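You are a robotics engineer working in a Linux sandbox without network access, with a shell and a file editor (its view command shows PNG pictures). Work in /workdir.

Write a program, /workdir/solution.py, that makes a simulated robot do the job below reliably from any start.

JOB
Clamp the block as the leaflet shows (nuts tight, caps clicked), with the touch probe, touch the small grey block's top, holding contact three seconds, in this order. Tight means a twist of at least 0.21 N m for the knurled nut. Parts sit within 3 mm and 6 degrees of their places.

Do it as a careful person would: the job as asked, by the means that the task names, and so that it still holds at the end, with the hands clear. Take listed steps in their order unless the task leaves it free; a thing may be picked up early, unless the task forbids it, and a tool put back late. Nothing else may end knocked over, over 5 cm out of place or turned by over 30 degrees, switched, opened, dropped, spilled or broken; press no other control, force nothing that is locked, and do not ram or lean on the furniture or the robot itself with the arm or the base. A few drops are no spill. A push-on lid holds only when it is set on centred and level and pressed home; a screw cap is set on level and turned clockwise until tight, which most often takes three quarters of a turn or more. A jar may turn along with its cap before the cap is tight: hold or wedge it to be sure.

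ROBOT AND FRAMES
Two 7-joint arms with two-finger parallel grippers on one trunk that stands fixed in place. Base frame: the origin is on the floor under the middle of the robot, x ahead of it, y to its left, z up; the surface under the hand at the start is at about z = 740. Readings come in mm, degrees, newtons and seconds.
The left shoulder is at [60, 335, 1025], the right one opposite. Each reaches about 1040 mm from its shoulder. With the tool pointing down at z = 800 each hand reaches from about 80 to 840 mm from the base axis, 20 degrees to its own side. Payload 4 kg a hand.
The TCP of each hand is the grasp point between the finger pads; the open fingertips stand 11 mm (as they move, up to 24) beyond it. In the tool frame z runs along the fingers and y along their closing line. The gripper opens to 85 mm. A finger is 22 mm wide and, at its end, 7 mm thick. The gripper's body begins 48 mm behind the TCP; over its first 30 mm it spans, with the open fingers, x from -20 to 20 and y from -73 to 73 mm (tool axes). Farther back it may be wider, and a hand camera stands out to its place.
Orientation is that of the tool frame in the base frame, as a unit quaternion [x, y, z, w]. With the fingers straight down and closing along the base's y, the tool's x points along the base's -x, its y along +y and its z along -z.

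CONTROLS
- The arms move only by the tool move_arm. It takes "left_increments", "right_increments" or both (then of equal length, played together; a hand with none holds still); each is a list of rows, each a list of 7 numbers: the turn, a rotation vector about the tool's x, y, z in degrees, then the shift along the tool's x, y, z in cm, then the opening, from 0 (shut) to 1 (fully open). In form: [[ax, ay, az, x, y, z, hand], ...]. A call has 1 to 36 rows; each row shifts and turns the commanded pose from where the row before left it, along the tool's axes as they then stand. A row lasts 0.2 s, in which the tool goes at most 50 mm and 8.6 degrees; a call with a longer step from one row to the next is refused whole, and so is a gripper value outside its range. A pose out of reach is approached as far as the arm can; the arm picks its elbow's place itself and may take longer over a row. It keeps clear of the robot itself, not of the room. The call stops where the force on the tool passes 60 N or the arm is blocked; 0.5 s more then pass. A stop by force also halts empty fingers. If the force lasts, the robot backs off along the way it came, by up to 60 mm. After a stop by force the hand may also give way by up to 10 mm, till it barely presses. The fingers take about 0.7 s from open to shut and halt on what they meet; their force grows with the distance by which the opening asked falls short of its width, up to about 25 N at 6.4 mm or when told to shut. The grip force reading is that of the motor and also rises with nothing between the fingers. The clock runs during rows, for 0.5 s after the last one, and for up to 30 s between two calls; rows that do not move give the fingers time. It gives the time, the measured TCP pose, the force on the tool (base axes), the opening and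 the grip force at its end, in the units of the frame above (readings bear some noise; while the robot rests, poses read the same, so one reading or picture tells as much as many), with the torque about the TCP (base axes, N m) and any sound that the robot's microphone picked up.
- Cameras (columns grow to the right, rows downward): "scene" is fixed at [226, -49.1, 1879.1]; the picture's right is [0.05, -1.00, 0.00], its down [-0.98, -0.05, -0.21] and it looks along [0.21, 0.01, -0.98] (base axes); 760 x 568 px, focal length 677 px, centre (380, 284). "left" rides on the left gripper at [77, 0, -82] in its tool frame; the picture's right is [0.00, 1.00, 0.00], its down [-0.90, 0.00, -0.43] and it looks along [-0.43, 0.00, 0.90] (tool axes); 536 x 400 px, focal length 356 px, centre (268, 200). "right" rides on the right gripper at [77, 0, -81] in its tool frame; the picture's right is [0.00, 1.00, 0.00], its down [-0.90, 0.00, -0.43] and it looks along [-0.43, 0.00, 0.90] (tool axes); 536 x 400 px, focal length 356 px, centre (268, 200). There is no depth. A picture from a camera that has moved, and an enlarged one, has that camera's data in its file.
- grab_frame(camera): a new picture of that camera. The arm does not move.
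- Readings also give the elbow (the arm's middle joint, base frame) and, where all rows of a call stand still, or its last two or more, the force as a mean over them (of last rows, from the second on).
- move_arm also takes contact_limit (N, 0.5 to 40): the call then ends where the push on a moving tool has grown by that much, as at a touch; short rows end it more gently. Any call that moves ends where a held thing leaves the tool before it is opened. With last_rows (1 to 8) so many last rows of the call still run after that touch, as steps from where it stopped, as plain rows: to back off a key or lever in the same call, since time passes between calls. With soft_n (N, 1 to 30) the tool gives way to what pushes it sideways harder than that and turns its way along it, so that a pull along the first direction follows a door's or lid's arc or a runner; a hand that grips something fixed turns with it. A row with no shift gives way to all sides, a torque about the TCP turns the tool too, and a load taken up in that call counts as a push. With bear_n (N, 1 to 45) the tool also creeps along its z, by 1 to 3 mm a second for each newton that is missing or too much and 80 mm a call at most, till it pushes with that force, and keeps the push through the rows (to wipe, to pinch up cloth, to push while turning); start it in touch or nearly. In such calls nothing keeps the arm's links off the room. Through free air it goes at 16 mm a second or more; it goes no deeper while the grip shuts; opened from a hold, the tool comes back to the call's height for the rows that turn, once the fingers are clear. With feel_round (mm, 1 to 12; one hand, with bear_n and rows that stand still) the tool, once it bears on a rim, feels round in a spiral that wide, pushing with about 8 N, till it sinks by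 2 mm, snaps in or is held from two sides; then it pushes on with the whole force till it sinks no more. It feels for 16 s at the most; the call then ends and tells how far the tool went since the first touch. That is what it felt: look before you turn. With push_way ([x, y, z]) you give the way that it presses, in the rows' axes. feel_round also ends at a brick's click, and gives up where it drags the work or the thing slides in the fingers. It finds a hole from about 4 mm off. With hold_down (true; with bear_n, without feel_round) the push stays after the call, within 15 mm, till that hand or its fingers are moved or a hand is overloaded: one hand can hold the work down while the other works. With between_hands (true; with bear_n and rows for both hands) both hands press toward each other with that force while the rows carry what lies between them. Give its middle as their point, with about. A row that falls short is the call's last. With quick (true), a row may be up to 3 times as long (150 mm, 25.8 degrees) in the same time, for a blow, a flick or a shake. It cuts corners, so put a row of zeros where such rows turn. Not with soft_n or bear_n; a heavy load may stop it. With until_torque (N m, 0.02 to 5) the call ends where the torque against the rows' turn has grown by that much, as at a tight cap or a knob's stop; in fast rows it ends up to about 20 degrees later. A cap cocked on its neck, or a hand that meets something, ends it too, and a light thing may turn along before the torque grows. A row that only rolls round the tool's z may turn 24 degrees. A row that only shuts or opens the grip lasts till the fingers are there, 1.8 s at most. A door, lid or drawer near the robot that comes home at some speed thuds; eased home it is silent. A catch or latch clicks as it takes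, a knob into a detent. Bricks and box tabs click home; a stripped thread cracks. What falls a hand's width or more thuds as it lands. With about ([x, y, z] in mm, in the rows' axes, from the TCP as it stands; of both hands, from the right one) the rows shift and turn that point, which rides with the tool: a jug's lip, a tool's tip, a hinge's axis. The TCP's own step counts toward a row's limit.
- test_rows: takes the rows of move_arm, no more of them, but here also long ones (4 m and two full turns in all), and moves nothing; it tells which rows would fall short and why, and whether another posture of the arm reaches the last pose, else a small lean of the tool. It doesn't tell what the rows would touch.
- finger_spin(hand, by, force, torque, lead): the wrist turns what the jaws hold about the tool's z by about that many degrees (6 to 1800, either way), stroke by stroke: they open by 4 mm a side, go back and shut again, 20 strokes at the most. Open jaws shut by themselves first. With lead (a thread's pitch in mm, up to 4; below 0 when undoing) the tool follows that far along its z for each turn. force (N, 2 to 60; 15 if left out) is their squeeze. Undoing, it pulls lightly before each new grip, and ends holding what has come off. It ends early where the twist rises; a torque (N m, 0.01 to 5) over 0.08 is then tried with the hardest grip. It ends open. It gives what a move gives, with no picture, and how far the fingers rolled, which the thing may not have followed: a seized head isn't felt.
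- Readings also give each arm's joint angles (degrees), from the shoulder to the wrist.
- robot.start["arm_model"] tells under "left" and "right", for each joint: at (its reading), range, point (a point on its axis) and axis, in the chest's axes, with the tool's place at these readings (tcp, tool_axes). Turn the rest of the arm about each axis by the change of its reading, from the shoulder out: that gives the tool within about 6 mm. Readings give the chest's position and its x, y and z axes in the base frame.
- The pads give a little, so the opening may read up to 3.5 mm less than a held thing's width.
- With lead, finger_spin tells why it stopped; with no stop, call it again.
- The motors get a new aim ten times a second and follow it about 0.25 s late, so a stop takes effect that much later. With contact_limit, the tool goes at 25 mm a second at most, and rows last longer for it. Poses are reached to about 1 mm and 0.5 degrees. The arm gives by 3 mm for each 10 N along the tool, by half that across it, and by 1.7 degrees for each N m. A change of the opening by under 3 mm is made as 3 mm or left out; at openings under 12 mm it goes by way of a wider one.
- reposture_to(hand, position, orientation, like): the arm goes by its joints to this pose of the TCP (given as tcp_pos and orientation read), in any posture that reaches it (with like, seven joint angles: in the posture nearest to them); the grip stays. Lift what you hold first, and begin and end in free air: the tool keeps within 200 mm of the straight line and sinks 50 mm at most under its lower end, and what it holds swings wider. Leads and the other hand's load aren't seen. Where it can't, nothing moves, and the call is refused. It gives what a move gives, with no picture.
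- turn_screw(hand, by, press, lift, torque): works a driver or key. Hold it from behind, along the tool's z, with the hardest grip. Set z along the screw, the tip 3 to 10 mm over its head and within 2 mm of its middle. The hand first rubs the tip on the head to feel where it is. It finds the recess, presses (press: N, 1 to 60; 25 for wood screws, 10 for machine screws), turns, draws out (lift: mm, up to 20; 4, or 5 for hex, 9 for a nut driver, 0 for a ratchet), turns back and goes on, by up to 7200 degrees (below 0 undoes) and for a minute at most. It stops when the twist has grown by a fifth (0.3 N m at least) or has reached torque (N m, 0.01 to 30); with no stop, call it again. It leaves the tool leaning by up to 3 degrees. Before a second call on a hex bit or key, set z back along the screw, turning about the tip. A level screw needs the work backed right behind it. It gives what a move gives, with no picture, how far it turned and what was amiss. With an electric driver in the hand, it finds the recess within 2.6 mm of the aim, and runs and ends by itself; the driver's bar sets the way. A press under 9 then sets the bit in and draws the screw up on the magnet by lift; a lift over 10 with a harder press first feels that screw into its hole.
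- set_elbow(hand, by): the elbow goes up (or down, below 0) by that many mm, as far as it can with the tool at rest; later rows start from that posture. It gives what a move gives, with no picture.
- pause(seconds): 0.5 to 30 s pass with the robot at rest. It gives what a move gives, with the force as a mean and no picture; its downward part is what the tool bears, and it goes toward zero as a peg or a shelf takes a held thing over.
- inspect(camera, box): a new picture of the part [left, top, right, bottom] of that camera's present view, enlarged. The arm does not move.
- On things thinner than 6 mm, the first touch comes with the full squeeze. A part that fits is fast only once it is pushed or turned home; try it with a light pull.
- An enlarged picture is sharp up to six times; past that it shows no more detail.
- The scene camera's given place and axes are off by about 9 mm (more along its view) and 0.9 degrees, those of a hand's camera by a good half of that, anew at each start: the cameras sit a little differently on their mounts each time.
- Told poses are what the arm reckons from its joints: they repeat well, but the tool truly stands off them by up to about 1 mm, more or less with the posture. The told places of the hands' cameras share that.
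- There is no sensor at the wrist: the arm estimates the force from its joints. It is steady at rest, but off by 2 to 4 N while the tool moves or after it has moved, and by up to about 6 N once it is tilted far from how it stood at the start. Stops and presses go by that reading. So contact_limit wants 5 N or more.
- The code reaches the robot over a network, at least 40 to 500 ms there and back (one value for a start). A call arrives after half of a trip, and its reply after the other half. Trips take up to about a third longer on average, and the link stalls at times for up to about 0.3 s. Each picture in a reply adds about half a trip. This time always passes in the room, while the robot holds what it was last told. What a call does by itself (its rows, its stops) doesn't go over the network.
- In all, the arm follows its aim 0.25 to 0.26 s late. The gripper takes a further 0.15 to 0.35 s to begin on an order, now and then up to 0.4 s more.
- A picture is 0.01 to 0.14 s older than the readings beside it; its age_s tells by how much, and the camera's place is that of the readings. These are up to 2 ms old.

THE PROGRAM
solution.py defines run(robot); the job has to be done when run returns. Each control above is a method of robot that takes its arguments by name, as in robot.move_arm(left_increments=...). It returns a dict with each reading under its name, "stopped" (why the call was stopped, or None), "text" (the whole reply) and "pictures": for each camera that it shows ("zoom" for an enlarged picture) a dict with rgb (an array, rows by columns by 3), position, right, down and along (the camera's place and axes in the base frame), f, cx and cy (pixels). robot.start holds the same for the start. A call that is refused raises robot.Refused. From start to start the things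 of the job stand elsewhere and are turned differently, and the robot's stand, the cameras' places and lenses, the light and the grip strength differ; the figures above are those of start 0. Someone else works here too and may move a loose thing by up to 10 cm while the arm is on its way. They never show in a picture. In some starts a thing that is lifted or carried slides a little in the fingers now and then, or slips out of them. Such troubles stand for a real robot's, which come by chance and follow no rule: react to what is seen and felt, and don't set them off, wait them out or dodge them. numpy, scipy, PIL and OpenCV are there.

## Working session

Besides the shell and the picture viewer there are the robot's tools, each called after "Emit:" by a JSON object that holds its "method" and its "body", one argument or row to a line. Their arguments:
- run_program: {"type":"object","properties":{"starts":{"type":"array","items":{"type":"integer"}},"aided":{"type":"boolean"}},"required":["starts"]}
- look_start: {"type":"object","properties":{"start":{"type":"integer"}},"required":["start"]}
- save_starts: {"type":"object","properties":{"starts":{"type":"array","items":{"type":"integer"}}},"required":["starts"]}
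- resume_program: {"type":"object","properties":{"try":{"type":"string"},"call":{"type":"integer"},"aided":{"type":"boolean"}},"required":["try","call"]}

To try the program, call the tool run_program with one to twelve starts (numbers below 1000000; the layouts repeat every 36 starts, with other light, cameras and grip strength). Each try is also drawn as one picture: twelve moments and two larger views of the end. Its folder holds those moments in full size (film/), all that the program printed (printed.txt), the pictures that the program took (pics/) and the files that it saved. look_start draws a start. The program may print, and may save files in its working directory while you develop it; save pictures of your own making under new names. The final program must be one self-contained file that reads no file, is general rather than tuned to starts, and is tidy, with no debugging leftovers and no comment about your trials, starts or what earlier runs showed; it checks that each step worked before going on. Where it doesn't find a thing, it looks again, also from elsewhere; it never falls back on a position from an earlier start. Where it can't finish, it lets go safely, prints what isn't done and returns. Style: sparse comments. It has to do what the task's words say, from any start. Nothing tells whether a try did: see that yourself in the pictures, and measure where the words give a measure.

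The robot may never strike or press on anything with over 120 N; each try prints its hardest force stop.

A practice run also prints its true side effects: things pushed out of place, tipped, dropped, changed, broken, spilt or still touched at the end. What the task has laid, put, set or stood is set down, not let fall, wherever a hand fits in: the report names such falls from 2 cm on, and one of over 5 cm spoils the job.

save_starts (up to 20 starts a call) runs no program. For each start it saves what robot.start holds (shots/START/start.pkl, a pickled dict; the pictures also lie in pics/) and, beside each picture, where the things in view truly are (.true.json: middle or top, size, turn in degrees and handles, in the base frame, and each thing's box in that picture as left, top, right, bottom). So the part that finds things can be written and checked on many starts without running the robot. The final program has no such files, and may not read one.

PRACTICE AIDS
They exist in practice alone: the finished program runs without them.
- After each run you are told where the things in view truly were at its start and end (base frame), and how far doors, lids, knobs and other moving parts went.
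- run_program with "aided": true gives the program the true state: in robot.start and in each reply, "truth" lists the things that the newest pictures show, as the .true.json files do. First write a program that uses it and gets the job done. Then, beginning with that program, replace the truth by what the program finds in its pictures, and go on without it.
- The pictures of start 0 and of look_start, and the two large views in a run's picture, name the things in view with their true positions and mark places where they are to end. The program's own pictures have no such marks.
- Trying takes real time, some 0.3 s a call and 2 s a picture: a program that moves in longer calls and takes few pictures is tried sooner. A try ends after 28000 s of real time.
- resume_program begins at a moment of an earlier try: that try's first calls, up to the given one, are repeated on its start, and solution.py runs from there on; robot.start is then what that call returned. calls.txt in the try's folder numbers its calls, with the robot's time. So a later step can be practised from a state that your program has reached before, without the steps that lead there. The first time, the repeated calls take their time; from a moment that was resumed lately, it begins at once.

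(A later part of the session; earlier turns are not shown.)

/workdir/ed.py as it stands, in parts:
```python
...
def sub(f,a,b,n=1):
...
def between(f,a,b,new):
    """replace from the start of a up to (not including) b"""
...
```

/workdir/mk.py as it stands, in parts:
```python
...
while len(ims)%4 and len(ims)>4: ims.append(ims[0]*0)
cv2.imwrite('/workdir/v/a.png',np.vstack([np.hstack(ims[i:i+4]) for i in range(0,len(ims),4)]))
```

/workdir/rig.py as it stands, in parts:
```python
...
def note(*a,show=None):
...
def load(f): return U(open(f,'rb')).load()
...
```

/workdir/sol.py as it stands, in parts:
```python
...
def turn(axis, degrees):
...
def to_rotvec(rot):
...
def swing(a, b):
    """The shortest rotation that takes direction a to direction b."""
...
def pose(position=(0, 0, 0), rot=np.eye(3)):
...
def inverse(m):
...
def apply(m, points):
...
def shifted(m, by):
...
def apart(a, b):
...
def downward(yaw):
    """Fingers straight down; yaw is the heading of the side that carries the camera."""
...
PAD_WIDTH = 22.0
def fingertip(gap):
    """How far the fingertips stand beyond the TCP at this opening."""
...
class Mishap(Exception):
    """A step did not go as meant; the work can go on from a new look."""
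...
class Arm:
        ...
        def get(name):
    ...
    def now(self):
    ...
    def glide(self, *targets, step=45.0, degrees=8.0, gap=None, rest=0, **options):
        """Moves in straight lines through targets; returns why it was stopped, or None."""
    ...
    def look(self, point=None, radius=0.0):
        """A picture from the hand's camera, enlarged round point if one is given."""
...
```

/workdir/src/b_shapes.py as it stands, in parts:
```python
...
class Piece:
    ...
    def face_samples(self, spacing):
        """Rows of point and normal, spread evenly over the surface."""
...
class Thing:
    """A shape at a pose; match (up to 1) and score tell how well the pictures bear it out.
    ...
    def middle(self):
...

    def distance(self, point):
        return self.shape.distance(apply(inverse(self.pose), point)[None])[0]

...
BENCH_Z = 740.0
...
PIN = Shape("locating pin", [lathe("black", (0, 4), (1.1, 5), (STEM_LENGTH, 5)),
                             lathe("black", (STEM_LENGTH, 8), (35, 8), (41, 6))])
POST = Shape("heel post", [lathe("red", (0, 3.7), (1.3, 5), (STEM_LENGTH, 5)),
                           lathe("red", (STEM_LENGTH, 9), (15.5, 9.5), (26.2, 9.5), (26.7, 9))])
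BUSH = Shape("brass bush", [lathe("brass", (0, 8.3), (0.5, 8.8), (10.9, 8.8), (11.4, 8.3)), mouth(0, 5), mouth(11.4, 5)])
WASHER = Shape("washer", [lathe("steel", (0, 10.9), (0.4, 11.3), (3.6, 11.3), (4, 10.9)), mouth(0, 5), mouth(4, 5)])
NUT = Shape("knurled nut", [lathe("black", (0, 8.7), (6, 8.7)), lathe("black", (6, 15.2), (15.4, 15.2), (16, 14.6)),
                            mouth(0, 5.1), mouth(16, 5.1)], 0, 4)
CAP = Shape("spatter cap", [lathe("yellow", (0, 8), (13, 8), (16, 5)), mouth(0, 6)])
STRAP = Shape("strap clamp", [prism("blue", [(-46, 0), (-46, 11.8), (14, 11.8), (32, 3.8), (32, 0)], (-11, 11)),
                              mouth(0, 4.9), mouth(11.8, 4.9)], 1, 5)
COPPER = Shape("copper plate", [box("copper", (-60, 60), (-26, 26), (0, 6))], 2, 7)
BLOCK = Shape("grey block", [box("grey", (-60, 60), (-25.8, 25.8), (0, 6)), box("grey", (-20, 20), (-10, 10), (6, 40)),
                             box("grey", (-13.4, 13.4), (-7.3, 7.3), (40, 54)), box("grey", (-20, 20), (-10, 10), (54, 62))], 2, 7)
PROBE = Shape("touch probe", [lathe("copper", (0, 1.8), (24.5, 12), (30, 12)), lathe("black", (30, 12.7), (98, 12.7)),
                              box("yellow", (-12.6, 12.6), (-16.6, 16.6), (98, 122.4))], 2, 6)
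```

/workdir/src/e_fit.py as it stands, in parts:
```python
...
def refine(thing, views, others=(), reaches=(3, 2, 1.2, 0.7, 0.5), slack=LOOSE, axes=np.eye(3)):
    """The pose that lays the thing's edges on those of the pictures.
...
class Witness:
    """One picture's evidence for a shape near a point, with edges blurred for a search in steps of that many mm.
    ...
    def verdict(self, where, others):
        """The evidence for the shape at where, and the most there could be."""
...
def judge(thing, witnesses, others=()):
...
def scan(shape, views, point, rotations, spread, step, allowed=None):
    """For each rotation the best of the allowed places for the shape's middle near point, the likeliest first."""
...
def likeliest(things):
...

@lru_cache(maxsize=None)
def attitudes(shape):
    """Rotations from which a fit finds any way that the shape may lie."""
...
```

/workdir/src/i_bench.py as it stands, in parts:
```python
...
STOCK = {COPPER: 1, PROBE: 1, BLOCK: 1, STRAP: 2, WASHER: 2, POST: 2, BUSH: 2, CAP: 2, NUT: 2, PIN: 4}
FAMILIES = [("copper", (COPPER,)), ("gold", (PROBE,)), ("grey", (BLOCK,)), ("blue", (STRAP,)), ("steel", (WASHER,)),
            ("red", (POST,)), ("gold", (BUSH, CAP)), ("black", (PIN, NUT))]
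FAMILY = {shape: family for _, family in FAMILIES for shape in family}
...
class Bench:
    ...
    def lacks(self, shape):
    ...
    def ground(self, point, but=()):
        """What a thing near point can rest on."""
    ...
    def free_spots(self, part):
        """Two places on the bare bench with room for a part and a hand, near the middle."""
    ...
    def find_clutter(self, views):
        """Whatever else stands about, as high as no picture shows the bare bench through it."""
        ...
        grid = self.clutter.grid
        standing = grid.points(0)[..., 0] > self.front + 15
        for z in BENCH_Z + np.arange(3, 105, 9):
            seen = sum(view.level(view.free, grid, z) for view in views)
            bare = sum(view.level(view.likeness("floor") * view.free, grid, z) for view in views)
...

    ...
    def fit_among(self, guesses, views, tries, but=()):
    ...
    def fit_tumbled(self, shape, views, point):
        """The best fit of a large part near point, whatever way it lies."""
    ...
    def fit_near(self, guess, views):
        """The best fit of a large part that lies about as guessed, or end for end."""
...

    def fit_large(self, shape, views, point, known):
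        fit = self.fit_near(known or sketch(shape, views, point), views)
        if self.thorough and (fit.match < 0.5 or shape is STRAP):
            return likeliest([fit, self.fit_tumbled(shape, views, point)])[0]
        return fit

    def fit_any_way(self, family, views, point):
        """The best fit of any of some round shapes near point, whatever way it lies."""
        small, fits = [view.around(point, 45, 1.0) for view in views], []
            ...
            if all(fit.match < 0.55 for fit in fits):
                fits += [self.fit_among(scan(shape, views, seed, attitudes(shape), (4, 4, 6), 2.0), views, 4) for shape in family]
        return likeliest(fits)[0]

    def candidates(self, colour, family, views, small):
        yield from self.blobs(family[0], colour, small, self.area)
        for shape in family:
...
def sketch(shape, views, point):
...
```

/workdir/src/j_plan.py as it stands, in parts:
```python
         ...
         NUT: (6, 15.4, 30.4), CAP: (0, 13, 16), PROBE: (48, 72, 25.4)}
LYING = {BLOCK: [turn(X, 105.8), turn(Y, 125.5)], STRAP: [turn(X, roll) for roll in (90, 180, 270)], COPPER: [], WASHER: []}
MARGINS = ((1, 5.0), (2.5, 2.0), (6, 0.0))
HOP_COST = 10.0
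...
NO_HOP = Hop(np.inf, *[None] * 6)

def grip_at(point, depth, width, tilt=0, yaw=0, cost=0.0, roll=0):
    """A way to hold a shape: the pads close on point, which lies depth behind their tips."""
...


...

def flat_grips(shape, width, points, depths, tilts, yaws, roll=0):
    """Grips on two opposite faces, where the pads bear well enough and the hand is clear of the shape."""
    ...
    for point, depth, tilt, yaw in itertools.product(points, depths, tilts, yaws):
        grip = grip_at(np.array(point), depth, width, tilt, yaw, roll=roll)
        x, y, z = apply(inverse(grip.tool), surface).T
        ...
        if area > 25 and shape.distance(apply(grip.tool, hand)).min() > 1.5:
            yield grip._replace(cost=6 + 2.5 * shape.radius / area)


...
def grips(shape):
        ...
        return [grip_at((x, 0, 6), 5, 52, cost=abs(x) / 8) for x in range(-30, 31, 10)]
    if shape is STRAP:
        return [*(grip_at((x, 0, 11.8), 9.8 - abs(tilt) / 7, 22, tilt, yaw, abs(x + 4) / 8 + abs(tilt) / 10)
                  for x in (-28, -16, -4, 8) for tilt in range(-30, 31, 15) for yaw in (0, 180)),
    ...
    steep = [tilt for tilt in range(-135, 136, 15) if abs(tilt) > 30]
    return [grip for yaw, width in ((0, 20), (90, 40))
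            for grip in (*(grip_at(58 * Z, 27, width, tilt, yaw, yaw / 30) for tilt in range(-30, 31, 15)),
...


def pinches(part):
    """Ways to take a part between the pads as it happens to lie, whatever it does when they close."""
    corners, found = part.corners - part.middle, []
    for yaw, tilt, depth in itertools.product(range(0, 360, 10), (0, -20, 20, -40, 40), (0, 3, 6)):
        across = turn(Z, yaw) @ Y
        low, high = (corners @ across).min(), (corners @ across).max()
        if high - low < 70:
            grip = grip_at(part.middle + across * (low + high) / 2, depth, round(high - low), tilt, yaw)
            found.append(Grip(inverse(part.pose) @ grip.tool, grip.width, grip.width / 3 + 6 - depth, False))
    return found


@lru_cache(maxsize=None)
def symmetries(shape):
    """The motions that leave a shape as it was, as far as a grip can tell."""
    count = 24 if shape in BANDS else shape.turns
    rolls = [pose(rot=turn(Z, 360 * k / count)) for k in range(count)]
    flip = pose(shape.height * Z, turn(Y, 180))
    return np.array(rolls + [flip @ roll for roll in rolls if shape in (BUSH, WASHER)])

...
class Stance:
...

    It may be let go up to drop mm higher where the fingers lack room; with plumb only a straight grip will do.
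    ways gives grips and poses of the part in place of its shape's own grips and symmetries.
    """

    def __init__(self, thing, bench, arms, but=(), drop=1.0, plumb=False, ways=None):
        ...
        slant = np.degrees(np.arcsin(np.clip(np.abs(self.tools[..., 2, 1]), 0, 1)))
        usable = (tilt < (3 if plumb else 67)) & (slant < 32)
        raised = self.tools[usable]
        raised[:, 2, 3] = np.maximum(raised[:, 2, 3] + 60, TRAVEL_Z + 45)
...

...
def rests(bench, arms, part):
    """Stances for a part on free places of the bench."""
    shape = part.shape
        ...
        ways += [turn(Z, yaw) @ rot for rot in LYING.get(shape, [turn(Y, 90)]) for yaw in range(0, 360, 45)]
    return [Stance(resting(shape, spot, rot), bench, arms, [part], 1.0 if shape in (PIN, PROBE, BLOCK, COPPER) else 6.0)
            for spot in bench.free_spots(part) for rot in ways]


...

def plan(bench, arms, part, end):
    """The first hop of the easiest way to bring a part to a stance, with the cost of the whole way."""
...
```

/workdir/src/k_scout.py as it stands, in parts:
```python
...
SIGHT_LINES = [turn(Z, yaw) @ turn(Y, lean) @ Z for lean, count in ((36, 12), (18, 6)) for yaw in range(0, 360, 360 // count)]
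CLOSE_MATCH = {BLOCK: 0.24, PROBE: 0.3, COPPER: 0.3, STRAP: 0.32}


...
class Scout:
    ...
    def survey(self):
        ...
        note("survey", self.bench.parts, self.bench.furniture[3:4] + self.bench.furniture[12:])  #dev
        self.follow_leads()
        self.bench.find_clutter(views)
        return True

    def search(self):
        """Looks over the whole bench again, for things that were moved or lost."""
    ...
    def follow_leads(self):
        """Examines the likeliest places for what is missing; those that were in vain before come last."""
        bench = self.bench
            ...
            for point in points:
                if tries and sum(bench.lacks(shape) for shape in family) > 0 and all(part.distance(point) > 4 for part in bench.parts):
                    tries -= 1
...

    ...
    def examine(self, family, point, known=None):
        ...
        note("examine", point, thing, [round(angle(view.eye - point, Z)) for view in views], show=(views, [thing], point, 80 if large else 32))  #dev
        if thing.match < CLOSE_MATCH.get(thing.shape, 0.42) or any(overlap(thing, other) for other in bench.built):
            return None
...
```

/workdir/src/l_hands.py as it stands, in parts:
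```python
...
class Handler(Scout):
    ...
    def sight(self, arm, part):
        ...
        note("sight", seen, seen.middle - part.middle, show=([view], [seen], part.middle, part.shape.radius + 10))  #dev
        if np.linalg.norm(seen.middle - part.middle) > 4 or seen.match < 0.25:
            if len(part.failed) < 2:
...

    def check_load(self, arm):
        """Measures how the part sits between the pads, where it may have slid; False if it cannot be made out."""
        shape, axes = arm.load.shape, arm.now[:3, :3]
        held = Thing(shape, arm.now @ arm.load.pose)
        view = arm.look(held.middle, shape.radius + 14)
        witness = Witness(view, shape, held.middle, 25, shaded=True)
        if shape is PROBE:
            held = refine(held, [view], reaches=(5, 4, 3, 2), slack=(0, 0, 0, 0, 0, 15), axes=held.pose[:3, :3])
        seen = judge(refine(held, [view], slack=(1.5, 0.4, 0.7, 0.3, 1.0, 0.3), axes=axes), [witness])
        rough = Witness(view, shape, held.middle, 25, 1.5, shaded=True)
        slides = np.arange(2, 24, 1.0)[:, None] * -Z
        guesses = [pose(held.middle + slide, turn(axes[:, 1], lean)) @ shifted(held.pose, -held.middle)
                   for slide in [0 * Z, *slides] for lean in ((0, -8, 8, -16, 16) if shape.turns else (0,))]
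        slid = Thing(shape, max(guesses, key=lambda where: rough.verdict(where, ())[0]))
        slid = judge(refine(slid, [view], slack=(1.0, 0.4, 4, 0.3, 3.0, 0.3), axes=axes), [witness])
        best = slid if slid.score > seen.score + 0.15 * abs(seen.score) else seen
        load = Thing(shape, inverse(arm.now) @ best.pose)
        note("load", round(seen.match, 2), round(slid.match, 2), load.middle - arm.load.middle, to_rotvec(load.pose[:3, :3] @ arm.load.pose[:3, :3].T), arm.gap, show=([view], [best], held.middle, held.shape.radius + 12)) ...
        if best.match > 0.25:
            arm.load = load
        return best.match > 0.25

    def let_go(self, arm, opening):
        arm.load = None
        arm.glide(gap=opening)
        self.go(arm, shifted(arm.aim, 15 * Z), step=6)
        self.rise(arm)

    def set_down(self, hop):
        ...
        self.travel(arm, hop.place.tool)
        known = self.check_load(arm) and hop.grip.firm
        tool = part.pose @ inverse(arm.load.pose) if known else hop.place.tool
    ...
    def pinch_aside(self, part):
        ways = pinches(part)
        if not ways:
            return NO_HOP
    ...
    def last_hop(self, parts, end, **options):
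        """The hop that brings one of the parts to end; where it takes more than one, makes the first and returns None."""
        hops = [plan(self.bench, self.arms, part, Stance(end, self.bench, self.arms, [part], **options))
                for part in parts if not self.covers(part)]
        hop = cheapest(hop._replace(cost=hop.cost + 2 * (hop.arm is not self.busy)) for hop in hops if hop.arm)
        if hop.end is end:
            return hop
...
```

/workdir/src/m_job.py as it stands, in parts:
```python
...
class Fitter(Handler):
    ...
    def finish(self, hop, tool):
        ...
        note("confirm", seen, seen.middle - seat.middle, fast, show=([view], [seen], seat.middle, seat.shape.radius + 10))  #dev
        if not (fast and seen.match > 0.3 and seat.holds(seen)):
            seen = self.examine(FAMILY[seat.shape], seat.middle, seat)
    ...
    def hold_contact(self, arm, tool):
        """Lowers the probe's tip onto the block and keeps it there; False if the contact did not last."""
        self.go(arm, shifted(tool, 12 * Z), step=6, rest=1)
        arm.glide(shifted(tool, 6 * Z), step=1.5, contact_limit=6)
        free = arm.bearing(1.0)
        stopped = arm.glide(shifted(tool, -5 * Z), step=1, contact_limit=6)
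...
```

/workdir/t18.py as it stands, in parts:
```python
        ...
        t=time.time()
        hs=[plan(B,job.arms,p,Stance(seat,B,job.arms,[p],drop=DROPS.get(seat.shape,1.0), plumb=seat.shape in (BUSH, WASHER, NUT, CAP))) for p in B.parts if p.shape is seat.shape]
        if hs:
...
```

```bash
cd /workdir && ./lg 017_start55 230 | sed -n '/^3[4-8][0-9] /p' | grep -v built | cut -c1-200 | head -20; ./lg 017_start61 230 | sed -n '/^4[6-9][0-9] /p' | grep -v -E 'built|search' | cut -c1-200; python3 - <<'EOF'
import cv2,numpy as np
L=[('017_start55',46),('017_start61',58),('017_start44',74),('017_start44',76),('017_start68',69),('016_start7',69),('017_start47',95),('017_start54',77)]
ims=[]
for r,n in L:
    t=cv2.imread(f'/workdir/runs/{r}/n/{n:03d}.jpg')[:300,:300].copy(); cv2.putText(t,f'{r[-7:]} {n}',(4,16),0,.6,(0,0,255),2); ims.append(np.pad(t,((0,300-t.shape[0]),(0,300-t.shape[1]),(0,0))))
cv2.imwrite('/workdir/v/a.png',np.vstack([np.hstack(ims[i:i+4]) for i in (0,4)]))
EOF
```

```text
344 563 confirm <clamp [594.4, 58.8, 775.3] t0 h-90 m0.74> [-0.29 0.53 -0.61] True [n044]
344 563 == checkpoint 344 
344 563 hop 40.2 right grip 19 c26.3 <clamp [858.0, -272.4, 746.0] t0 h73 m0.84> (c2.3 yaw40 tilt19 open72 rise0.0) -> <clamp [399.7, -9.4, 745.9] t0 h73 m1.00> (c1.6 yaw-19 tilt19 open72 rise0.0) 
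346 568 sight <clamp [857.8, -272.5, 746.0] t0 h73 m0.73> [-0.22 -0.07 -0. ] [n045]
348 572 down None [-0.01 -0.31 -0.29] [1.7 -2. -0.3] 
349 574 shut 21.9 61 [0.59 0.59 3.21] [0.8 -0.1 2.3] 
353 582 load -0.17 -0.11 [-5.84 -0.09 16.09] [0. -16.05 -0. ] 21.9 [n046]
355 588 set down STOP21 touch[0.54 0.24 3.37] [-0.6 -2.3 0.8] 
364 602 examine [399.75 -9.39 745.9 ] <clamp [402.9, -10.0, 745.9] t0 h-20 m0.87> [35, 36, 36] [n047]
364 602 hop 10.6 right grip 0 c0.0 <clamp [402.9, -10.0, 745.9] t0 h-20 m0.87> (c0.3 yaw-20 tilt0 open33 rise0.0) -> <clamp [594.8, -95.8, 775.9] t0 h90 m1.00> (c0.3 yaw90 tilt0 open33 rise0.0) 
366 610 sight <clamp [403.2, -10.0, 745.9] t0 h-20 m0.75> [0.25 -0.07 -0. ] [n048]
368 613 down None [0.57 -0.23 -0.52] [-0.4 -0.7 0.4] 
369 615 shut 21.9 22 [-0.23 0.47 -0.52] [-0.5 -1.3 0.5] 
374 623 load 0.65 0.65 [-0.11 -0.1 0.08] [-0. 0.14 -0.06] 21.9 [n049]
375 623 plate error [-0.28 0.11 -0.03] 
377 627 feed None [-0.47 -0.43 42. ] [0.4 -1. 1.4] 
378 630 feed None [-0.27 -0.23 3.1 ] [0.9 -1.2 -0.8] 
379 632 feed None [-0.07 0.17 0.1 ] [0.7 -4.3 2.5] 
384 636 confirm <clamp [594.4, -95.8, 775.0] t0 h90 m0.71> [-0.37 0.02 -0.92] True [n050]
384 636 == checkpoint 384 
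460 861 load 0.7 0.7 [-0.16 0.28 0.01] [0.01 0.06 0.05] 22.0 [n054]
461 861 plate error [-0.29 0.39 -0.12] 
463 866 feed None [0.11 -0.13 41.36] [0.9 1.2 -0.7] 
464 869 feed STOP13 touch[0.01 0.07 13.36] [0.6 0.9 0.9] 
465 875 felt [0.51 1.47 -0.74] [-0.2 0.6 0.4] ['chest position: [-0.0, 0.2, 1024.8]', 'chest axes: [[1.0, 0.0, 0.0], [0.0, 1.0, 0.0], [0.0, 0.0, 1.0]]', 'STOP5 it sank and bears again, or is held from
466 876 feed None [0. -0.1 -0.64] [0.8 0.7 0.2] 
471 880 confirm <clamp [544.6, 157.0, 777.7] t0 h-89 m0.73> [0.2 0.58 1.78] True [n055]
471 880 == checkpoint 471 
471 880 hop 33.0 right grip 0 c7.6 <clamp [653.5, -8.2, 746.0] t0 h83 m0.80> (c1.6 yaw-6 tilt0 open89 rise0.7) -> <clamp [374.4, 19.7, 745.9] t0 h135 m1.00> (c1.6 yaw44 tilt0 open89 rise0.8) 
474 891 sight <clamp [653.2, -8.0, 746.0] t0 h83 m0.77> [-0.29 0.13 -0. ] [n056]
476 894 down None [0.11 0.17 -0.16] [0. 0.4 0.4] 
477 896 shut 78.0 78 [0.01 0.17 0.04] [0.2 0. 0.7] 
481 902 load 0.68 0.68 [-0.19 0.14 0.28] [-0.03 0.33 0.02] 78.0 [n057]
482 904 MISHAP strap clamp: slipped out of the hand 
486 909 load -0.26 -0.19 [0.09 0.01 3.61] [0. 15.71 -0. ] 12.0 [n058]
488 915 set down None [-0.3 -0.96 -0.11] [-0.1 0.6 -1.8] 
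497 928 examine [374.38 19.72 745.99] <clamp [376.0, 20.6, 751.0] t90 h-134 m0.76> [36, 35, 36] [n059]
497 928 hop 21.3 right grip 90 c6.3 <clamp [376.0, 20.6, 751.0] t90 h-134 m0.76> (c0.0 yaw45 tilt0 open23 rise0.0) -> <clamp [374.4, 19.7, 751.0] t90 h-135 m1.00> (c0.0 yaw44 tilt0 open23 rise0.0) 
499 963 sight <clamp [376.0, 20.6, 751.0] t90 h-134 m0.69> [0.01 -0.02 0. ] [n060]
```

View /workdir/v/a.png

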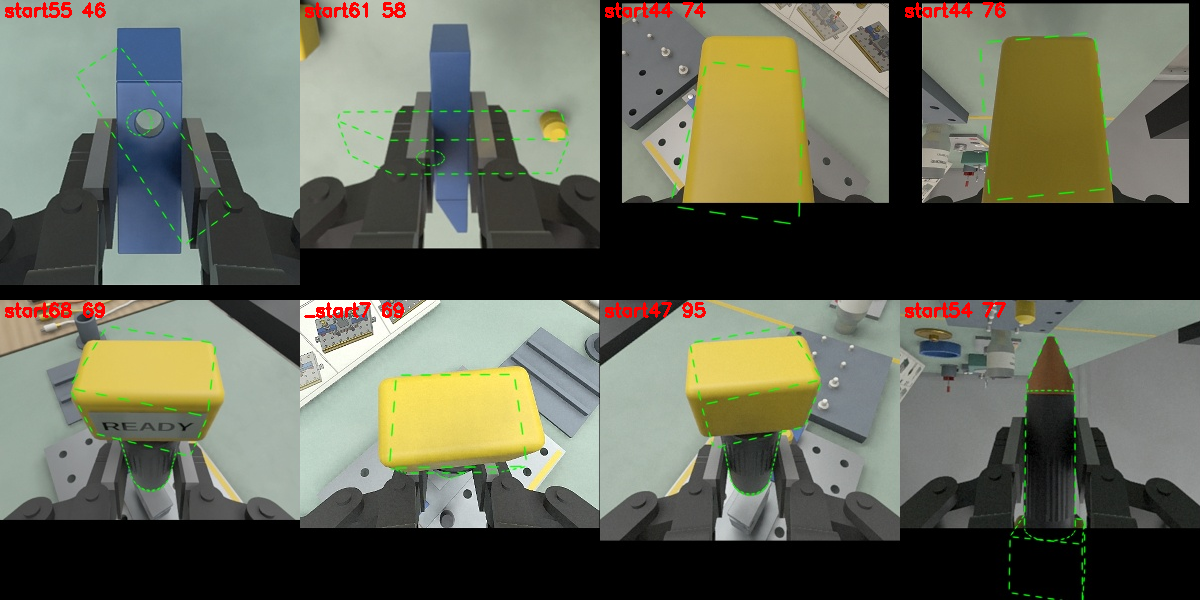

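```bash
cd /workdir && python3 - <<'EOF'
from ed import *
# grips
between('j_plan.py','def grip_at(','def flat_grips(','''def grip_at(point, depth, width, tilt=0, yaw=0, cost=0.0, roll=0, aside=0):
    """A way to hold a shape: the pads close on point, which lies depth behind their tips and aside of their middle."""
    rot = turn(Z, yaw) @ turn(X, roll) @ turn(Y, tilt) @ downward(0)
    return Grip(pose(point + rot @ (aside, 0, depth - fingertip(width)), rot), width, cost + abs(aside) / 12)


def round_grips(shape):
    """Grips across the round part of a shape; they cost less the more of it lies well inside the pads."""
    low, high, width = BANDS[shape]
    axis = np.linspace(low, high, 20)[:, None] * Z
    for tilt, depth, aside in itertools.product(range(-165, 181, 15), np.arange(-4, 11) * 1.2, range(-9, 10, 3)):
        grip = grip_at(axis.mean(0), depth, width, tilt, aside=aside)
        x, _, z = apply(inverse(grip.tool), axis).T
        inside = np.minimum(PAD_WIDTH / 2 - np.abs(x), fingertip(width) - z)
        contact = np.mean(inside > 0) * (high - low)
        if shape is PROBE and (depth < 8 or np.abs(apply(inverse(grip.tool), shape.pieces[-1].corners)[:, 0]).min() < 23):
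            continue
        if contact > min(5, 0.75 * (high - low)) and inside.max() > 2.5:
            yield grip._replace(cost=grip.cost + 0.4 * max(min(high - low, 14) - contact, 0) + 1.3 * max(6 - inside.max(), 0))


''')
sub('j_plan.py','''            yield grip._replace(cost=6 + 2.5 * shape.radius / area)''','''            yield grip._replace(cost=4 + width / 8 + 2.5 * shape.radius / area + np.linalg.norm(point - shape.middle) / 8)''')
between('j_plan.py','    if shape is STRAP:\n        return [*(grip_at','    return [grip for yaw, width','''    steep = [tilt for tilt in range(-165, 181, 15) if abs(tilt) > 30]
    if shape is STRAP:
        points, depths = [np.array([x, 0, 5.9]) for x in (-28, -12, 0)], (-3.5, 0, 3.5)
        return [*(grip_at((x, 0, 11.8), 9.8 - abs(tilt) / 7, 22, tilt, yaw, abs(x + 4) / 8 + abs(tilt) / 10)
                  for x in (-28, -16, -4, 8) for tilt in range(-30, 31, 15) for yaw in (0, 180)),
                *flat_grips(shape, 22, points, depths, steep, (0, 180)),
                *flat_grips(shape, 12, points, depths, range(0, 360, 15), (0, 180), 90),
                *flat_grips(shape, 78, [np.array([-7, 0, 2])], (2,), (0, 90, 180, 270), (90, 270))]
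''')
sub('j_plan.py','grip = grip_at(np.array(point), depth, width, tilt, yaw, roll=roll)','grip = grip_at(point, depth, width, tilt, yaw, roll=roll)')
sub('j_plan.py','''LYING = {BLOCK: [turn(X, 105.8), turn(Y, 125.5)], STRAP: [turn(X, roll) for roll in (90, 180, 270)], COPPER: [], WASHER: []}''',
'''LYING = {BLOCK: [turn(X, 105.8), turn(Y, 125.5)], STRAP: [turn(Y, -90), turn(X, 90), turn(X, 180)], COPPER: [], WASHER: []}''')
between('j_plan.py','def pinches(part):','@lru_cache(maxsize=None)\ndef symmetries','''def pinches(part):
    """Ways to take a part between the pads as it happens to lie; they cost less where the pads meet it squarely."""
    surface = np.concatenate([piece.face_samples(part.shape.radius / 12) for piece in part.shape.solids])
    for yaw, tilt, depth, aside in itertools.product(range(0, 360, 10), range(-40, 41, 20), range(-9, 7, 3), (0, -6, 6)):
        across = turn(Z, yaw) @ Y
        extent = (part.corners - part.middle) @ across
        width = min(round(np.ptp(extent)), 70)
        grip = grip_at(part.middle + across * (extent.min() + extent.max()) / 2, depth, width, tilt, yaw, aside=aside)
        tool = inverse(part.pose) @ grip.tool
        x, y, z = apply(inverse(tool), surface[:, :3]).T
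        under = (np.abs(x) < PAD_WIDTH / 2 - 1.5) & (z < fingertip(width) - 2)
        if width < 70 and under.sum() > 8:
            y, facing = y[under], surface[under, 3:] @ tool[:3, 1]
            square = min(facing[y > y.max() - 1].max(), -facing[y < y.min() + 1].min())
            if square > 0.75:
                yield Grip(tool, width, grip.cost + width / 6 + (6 - depth) / 2 + 40 * (1 - square), False)


''')
sub('l_hands.py','''        ways = pinches(part)
''','''        ways = list(pinches(part))
''')
sub('j_plan.py','''        usable = (tilt < (3 if plumb else 67)) & (slant < 32)
''','''        off = np.linalg.norm((self.tools[..., :3, 3] - thing.middle)[..., :2], axis=-1)
        usable = (tilt < 3) & (off < 1) if plumb else (tilt < 67) & (slant < 32)
''')
sub('j_plan.py','with plumb only a straight grip will do.','with plumb only a straight, centred grip will do.')
between('j_plan.py','def plan(bench, arms, part, end):',None,'''def plan(bench, arms, part, end, limit):
    """The first hop of the easiest way to bring a part to a stance, with the cost of the whole way, if that is under limit."""
    start = Stance(part, bench, arms, [part])
    best = best_hop(start, end, limit)
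    limit = min(limit, best.cost)
    vias = rests(bench, arms, part) if limit > 2 * HOP_COST + 2 else []
    firsts = [best_hop(start, via, limit - HOP_COST) for via in vias]
    lasts = [best_hop(via, end, limit - HOP_COST) for via in vias]
    pairs = itertools.product(zip(vias, firsts), zip(vias, lasts))
    for (one, first), (other, last) in sorted(pairs, key=lambda pair: pair[0][1].cost + pair[1][1].cost + HOP_COST * (pair[0][0] is not pair[1][0])):
        cost = first.cost + last.cost
        if one is not other:
            cost += best_hop(one, other, limit - cost).cost if cost + HOP_COST < limit else np.inf
        if cost < limit:
            best, limit = first._replace(cost=cost), cost
    return best
''')
sub('j_plan.py','''    return [Stance(resting(shape, spot, rot), bench, arms, [part], 1.0 if shape in (PIN, PROBE, BLOCK, COPPER) else 6.0)
            for spot in bench.free_spots(part) for rot in ways]''','''    things = [resting(shape, spot, rot) for spot in bench.free_spots(part) for rot in ways]
    return [Stance(thing, bench, arms, [part], 6.0 if shape in (POST, BUSH, WASHER, NUT, CAP) else 1.0) for thing in things
            if np.linalg.norm(thing.middle - part.middle) > 20 or turned(shape, thing.pose, part.pose) > 25]''')
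sub('j_plan.py','"""Stances for a part on free places of the bench."""','"""Other stances for a part, on free places of the bench."""')
between('l_hands.py','''        hops = [plan(self.bench''','''        if hop.end is end:''','''        hop = NO_HOP
        for part in sorted((part for part in parts if not self.covers(part)), key=lambda part: part.tilt):
            other = plan(self.bench, self.arms, part, Stance(end, self.bench, self.arms, [part], **options), hop.cost)
            hop = cheapest([hop, other._replace(cost=other.cost + 2 * (other.arm is not self.busy))])
''')
# fits
sub('e_fit.py','''    return likeliest(fits)[0]


def turned(''','''    best = likeliest(fits)[0]
    return best.moved(-ground.under(best) * Z) if -2 < ground.under(best) < 0 else best


def turned(''')
sub('b_shapes.py','''    def distance(self, point):
        return self.shape.distance(''','''    def moved(self, by):
        thing = Thing(self.shape, shifted(self.pose, by))
        thing.match, thing.score = self.match, self.score
        return thing

    def distance(self, point):
        return self.shape.distance(''')
between('i_bench.py','    def fit_large(','    def fit_any_way(','''    def fit_large(self, shape, views, point, known):
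        fit = self.fit_near(known or sketch(shape, views, point), views)
        fits = [fit, self.fit_among([known], views, 1, [known])] if known else [fit]
        if max(fit.match for fit in fits) < 0.3 + 0.2 * self.thorough or self.thorough and shape is STRAP:
            fits.append(self.fit_tumbled(shape, views, point))
        return likeliest(fits)[0]

''')
sub('i_bench.py','''                fits += [self.fit_among(scan(shape, views, seed, attitudes(shape), (4, 4, 6), 2.0), views, 4) for shape in family]''',
'''                fits += [self.fit_among(scan(shape, views, seed, attitudes(shape), (shape.radius / 2, shape.radius / 2, 6), 2.0), views, 4)
                         for shape in family]''')
sub('i_bench.py','''        standing = grid.points(0)[..., 0] > self.front + 15
''','''        standing = grid.points(0)[..., 0] > self.front + 15
        self.clutter.heights[:] = BENCH_Z
''')
sub('k_scout.py','''        self.follow_leads()
        self.stale = False
''','''        self.follow_leads()
        bench.find_clutter(views)
        self.stale = False
''')
sub('k_scout.py','''        self.follow_leads()
        self.bench.find_clutter(views)
''','''        self.follow_leads()
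        for part in [part for part in self.bench.parts if part.shape is COPPER and not part.examined]:
            self.examine(FAMILY[COPPER], part.middle, part)
        self.bench.find_clutter(views)
''')
between('k_scout.py','''        """Examines the likeliest places''','''                if tries and''','''        """Examines the likeliest places for what is missing; those that were in vain before count less."""
        bench = self.bench

        def worth(lead):
            return lead[0] - 0.13 * sum(family == lead[1] and np.linalg.norm((lead[2] - dud)[:2]) < 20 for family, dud in self.duds)
        for _, family in FAMILIES:
            tries = 3 + sum(bench.lacks(shape) for shape in family)
            for point in [lead[2] for lead in sorted(bench.leads, key=worth, reverse=True) if lead[1] == family]:
''')
sub('k_scout.py','''CLOSE_MATCH = {BLOCK: 0.24, PROBE: 0.3, COPPER: 0.3, STRAP: 0.32}
''','''CLOSE_MATCH = {shape: 0.42 for shape in STOCK} | {BLOCK: 0.24, PROBE: 0.3, COPPER: 0.3, STRAP: 0.32}
FAIR_MATCH = {shape: 0.72 * match for shape, match in CLOSE_MATCH.items()}
''')
sub('k_scout.py','CLOSE_MATCH.get(thing.shape, 0.42)','CLOSE_MATCH[thing.shape]')
sub('l_hands.py','> 4 or seen.match < 0.25:','> 4 or seen.match < FAIR_MATCH[part.shape]:')
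sub('m_job.py','seen.match > 0.3 and','seen.match > FAIR_MATCH[seat.shape] and')
between('l_hands.py','    def check_load(','    def let_go(','''    def check_load(self, arm):
        """Measures how the part sits between the pads, where it may have slid or swung; False if it cannot be made out."""
        shape, axes = arm.load.shape, arm.now[:3, :3]
        held = Thing(shape, arm.now @ arm.load.pose)
        view = arm.look(held.middle, shape.radius + 14)
        fine, rough = (Witness(view, shape, held.middle, 25, step, shaded=True) for step in (0, 1.5))

        def likeliest_pose(poses):
            return max(poses, key=lambda where: rough.verdict(where, ())[0])
        where = likeliest_pose(held.pose @ pose(rot=turn(Z, roll)) for roll in range(0, 180 if shape is PROBE else 1, 10))
        seen = judge(refine(Thing(shape, where), [view], slack=(1.5, 0.4, 0.7, 0.3, 1.0, 0.3), axes=axes), [fine])
        pads = apply(arm.now, (fingertip(arm.gap) - 6) * Z)
        where = likeliest_pose(pose(pads + axes @ (x, 0, z), turn(axes[:, 1], lean)) @ shifted(where, -pads) for x, z, lean in
                               itertools.product(range(-12, 13, 2), range(-4, 15, 2), (0, -8, 8, -18, 18, -30, 30)))
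        slid = judge(refine(Thing(shape, where), [view], slack=(2, 0.4, 4, 0.3, 5, 0.3), axes=axes), [fine])
        best = slid if slid.score > seen.score + 0.15 * abs(seen.score) else seen
        note("load", round(seen.match, 2), round(slid.match, 2), (best.middle - held.middle) @ axes, to_rotvec(best.pose[:3, :3] @ held.pose[:3, :3].T) @ axes, arm.gap, show=([view], [best], held.middle, held.shape.radius + 12))  #dev
        if best.match < FAIR_MATCH[shape]:
            return False
        if shape is PROBE:
            best.pose[:3, :3] = swing(held.pose[:3, 2], best.pose[:3, 2]) @ held.pose[:3, :3]
        arm.load = Thing(shape, inverse(arm.now) @ best.pose)
        if apart(best.pose, held.pose)[1] > 15:
            raise Mishap(f"{shape.name}: has swung in the fingers")
        return True

''')
sub('l_hands.py','known = self.check_load(arm) and hop.grip.firm','known = hop.grip.firm and self.check_load(arm)')
sub('m_job.py','''        self.go(arm, shifted(tool, 12 * Z), step=6, rest=1)
        arm.glide(shifted(tool, 6 * Z), step=1.5, contact_limit=6)
        free''','''        if arm.glide(shifted(tool, 6 * Z), step=2, contact_limit=8):
            return False
        free''')
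EOF
sed -i 's/,plumb=seat.shape in (BUSH, WASHER, NUT, CAP)))/XX/; s/plumb=seat.shape in (BUSH, WASHER, NUT, CAP))) for p/plumb=seat.shape in (BUSH, WASHER, NUT, CAP)),np.inf) for p/' t18.py; python3 build.py && python3 t18.py 0 | sed -E 's/ m[01]\.[0-9]+//g' | cut -c1-200
```

```text
[7, 280, 108, 822, 1428, 1654, 1650, 1732, 1544, 1876] 1833 612
[(135, 0.8), (135, 0.5), (135, 0.8), (135, 0.5), (135, 0.8), (135, 0.5), (135, 0.8), (135, 0.5), (119, 0.8), (119, 0.5), (119, 0.2), (119, 0.0), (119, 0.2), (119, 0.8), (119, 0.5), (119, 0.2), (119, 0
pinch 0.9s 18.9 right grip 20 c6.6 <clamp [295.1, -300.7, 746.0] t0 h-176> (c1.1 yaw0 tilt19 open38 rise0.0) -> <clamp [379.6, -40.2, 745.9] t0 h-176> (c1.2 yaw29 tilt19 open38 rise0.0) 27
pinch 1.3s 13.8 left grip 0 c3.7 <post [636.0, 314.0, 753.4] t0 h-110> (c0.1 yaw39 tilt0 open30 rise0.0) -> <post [379.6, -40.2, 753.4] t0 h-110> (c0.0 yaw-50 tilt0 open30 rise0.0) 19
pinch 1.5s 13.2 right grip 0 c3.2 <pin [439.3, 6.3, 760.5] t0 h12> (c0.1 yaw10 tilt0 open27 rise0.0) -> <pin [384.6, -40.2, 760.5] t0 h12> (c0.0 yaw40 tilt0 open27 rise0.0) 16
0.8s 10.0 left grip 0 c0.0 <pin [687.7, 126.2, 760.5] t0 h-126> (c0.0 yaw-15 tilt0 open27 rise0.0) -> <pin [579.5, 14.7, 764.0] t0 h0> (c0.0 yaw-30 tilt0 open27 rise0.0) tips 20.2
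0.6s 10.3 right grip 0 c0.0 <pin [439.3, 6.3, 760.5] t0 h12> (c0.3 yaw45 tilt0 open27 rise0.0) -> <pin [579.6, -55.3, 764.0] t0 h0> (c0.0 yaw29 tilt0 open27 rise0.0) tips 20.2
0.2s 10.7 left grip 14 c0.0 <pin [336.2, 302.6, 760.5] t0 h22> (c0.4 yaw0 tilt15 open27 rise0.0) -> <pin [509.5, 14.6, 764.0] t0 h0> (c0.4 yaw-45 tilt14 open27 rise0.0) tips 21.5
0.3s 13.6 left grip 0 c0.6 <bush [416.2, 283.7, 745.8] t0 h-123> (c0.9 yaw-14 tilt0 open29 rise0.0) -> <bush [544.5, 49.7, 764.2] t0 h0> (c2.0 yaw-30 tilt0 open25 rise0.0) tips 2.1
0.1s 12.3 right grip 0 c0.0 <plate [484.4, -238.1, 755.0] t0 h89> (c1.2 yaw89 tilt0 open63 rise0.0) -> <plate [544.6, -20.3, 761.5] t0 h90> (c1.1 yaw90 tilt0 open63 rise0.0) tips 1.0
1.1s 11.4 left grip 0 c1.1 <post [636.0, 314.0, 753.4] t0 h-110> (c0.2 yaw45 tilt0 open30 rise0.0) -> <post [544.5, 84.7, 756.9] t0 h0> (c0.2 yaw-75 tilt0 open30 rise0.0) tips 17.2
0.5s 12.7 left grip 0 c0.9 <post [393.8, 365.7, 753.4] t0 h-42> (c1.0 yaw0 tilt0 open30 rise0.0) -> <post [544.7, -125.3, 756.9] t0 h0> (c0.9 yaw-75 tilt0 open30 rise0.0) tips 17.2
0.1s 10.8 left grip 0 c0.0 <clamp [334.8, -107.3, 746.0] t0 h-46> (c0.6 yaw-46 tilt0 open33 rise0.0) -> <clamp [544.5, 56.7, 776.4] t0 h-89> (c0.2 yaw-89 tilt0 open33 rise0.0) tips 2.0
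0.0s 13.3 right grip 14 c1.5 <clamp [295.1, -300.7, 746.0] t0 h-176> (c0.8 yaw3 tilt14 open33 rise0.0) -> <clamp [544.7, -97.3, 776.4] t0 h90> (c1.0 yaw-89 tilt14 open33 rise0.0) tips 4.4
0.6s 15.5 left grip 0 c0.0 <washer [563.1, 196.9, 767.1] t0 h-94> (c2.0 yaw-14 tilt0 open30 rise0.0) -> <washer [544.5, 49.7, 784.3] t0 h0> (c3.5 yaw-45 tilt0 open34 rise3.6) tips -2.8
0.4s 15.7 left grip 0 c0.0 <washer [563.2, 150.8, 767.1] t0 h-82> (c2.0 yaw-14 tilt0 open30 rise0.0) -> <washer [544.7, -90.3, 784.3] t0 h0> (c3.7 yaw-45 tilt0 open34 rise3.6) tips -2.8
0.3s 10.0 left grip 0 c0.0 <nut [374.4, 42.6, 748.1] t0 h-157> (c0.0 yaw-45 tilt0 open42 rise0.0) -> <nut [544.5, 49.7, 794.3] t0 h0> (c0.0 yaw-30 tilt0 open42 rise0.0) tips 5.9
0.1s 10.0 right grip 0 c0.0 <nut [688.8, -63.2, 748.1] t0 h-48> (c0.0 yaw29 tilt0 open42 rise0.0) -> <nut [544.7, -90.3, 794.3] t0 h0> (c0.0 yaw29 tilt0 open42 rise0.0) tips 5.9
0.1s 18.0 right grip 59 c0.0 <probe [733.0, -342.5, 756.2] t87 h107> (c1.9 yaw-72 tilt27 open37 rise0.0) -> <probe [544.6, -20.3, 887.7] t0 h0> (c6.0 yaw119 tilt59 open37 rise0.0) tips 55.2
```

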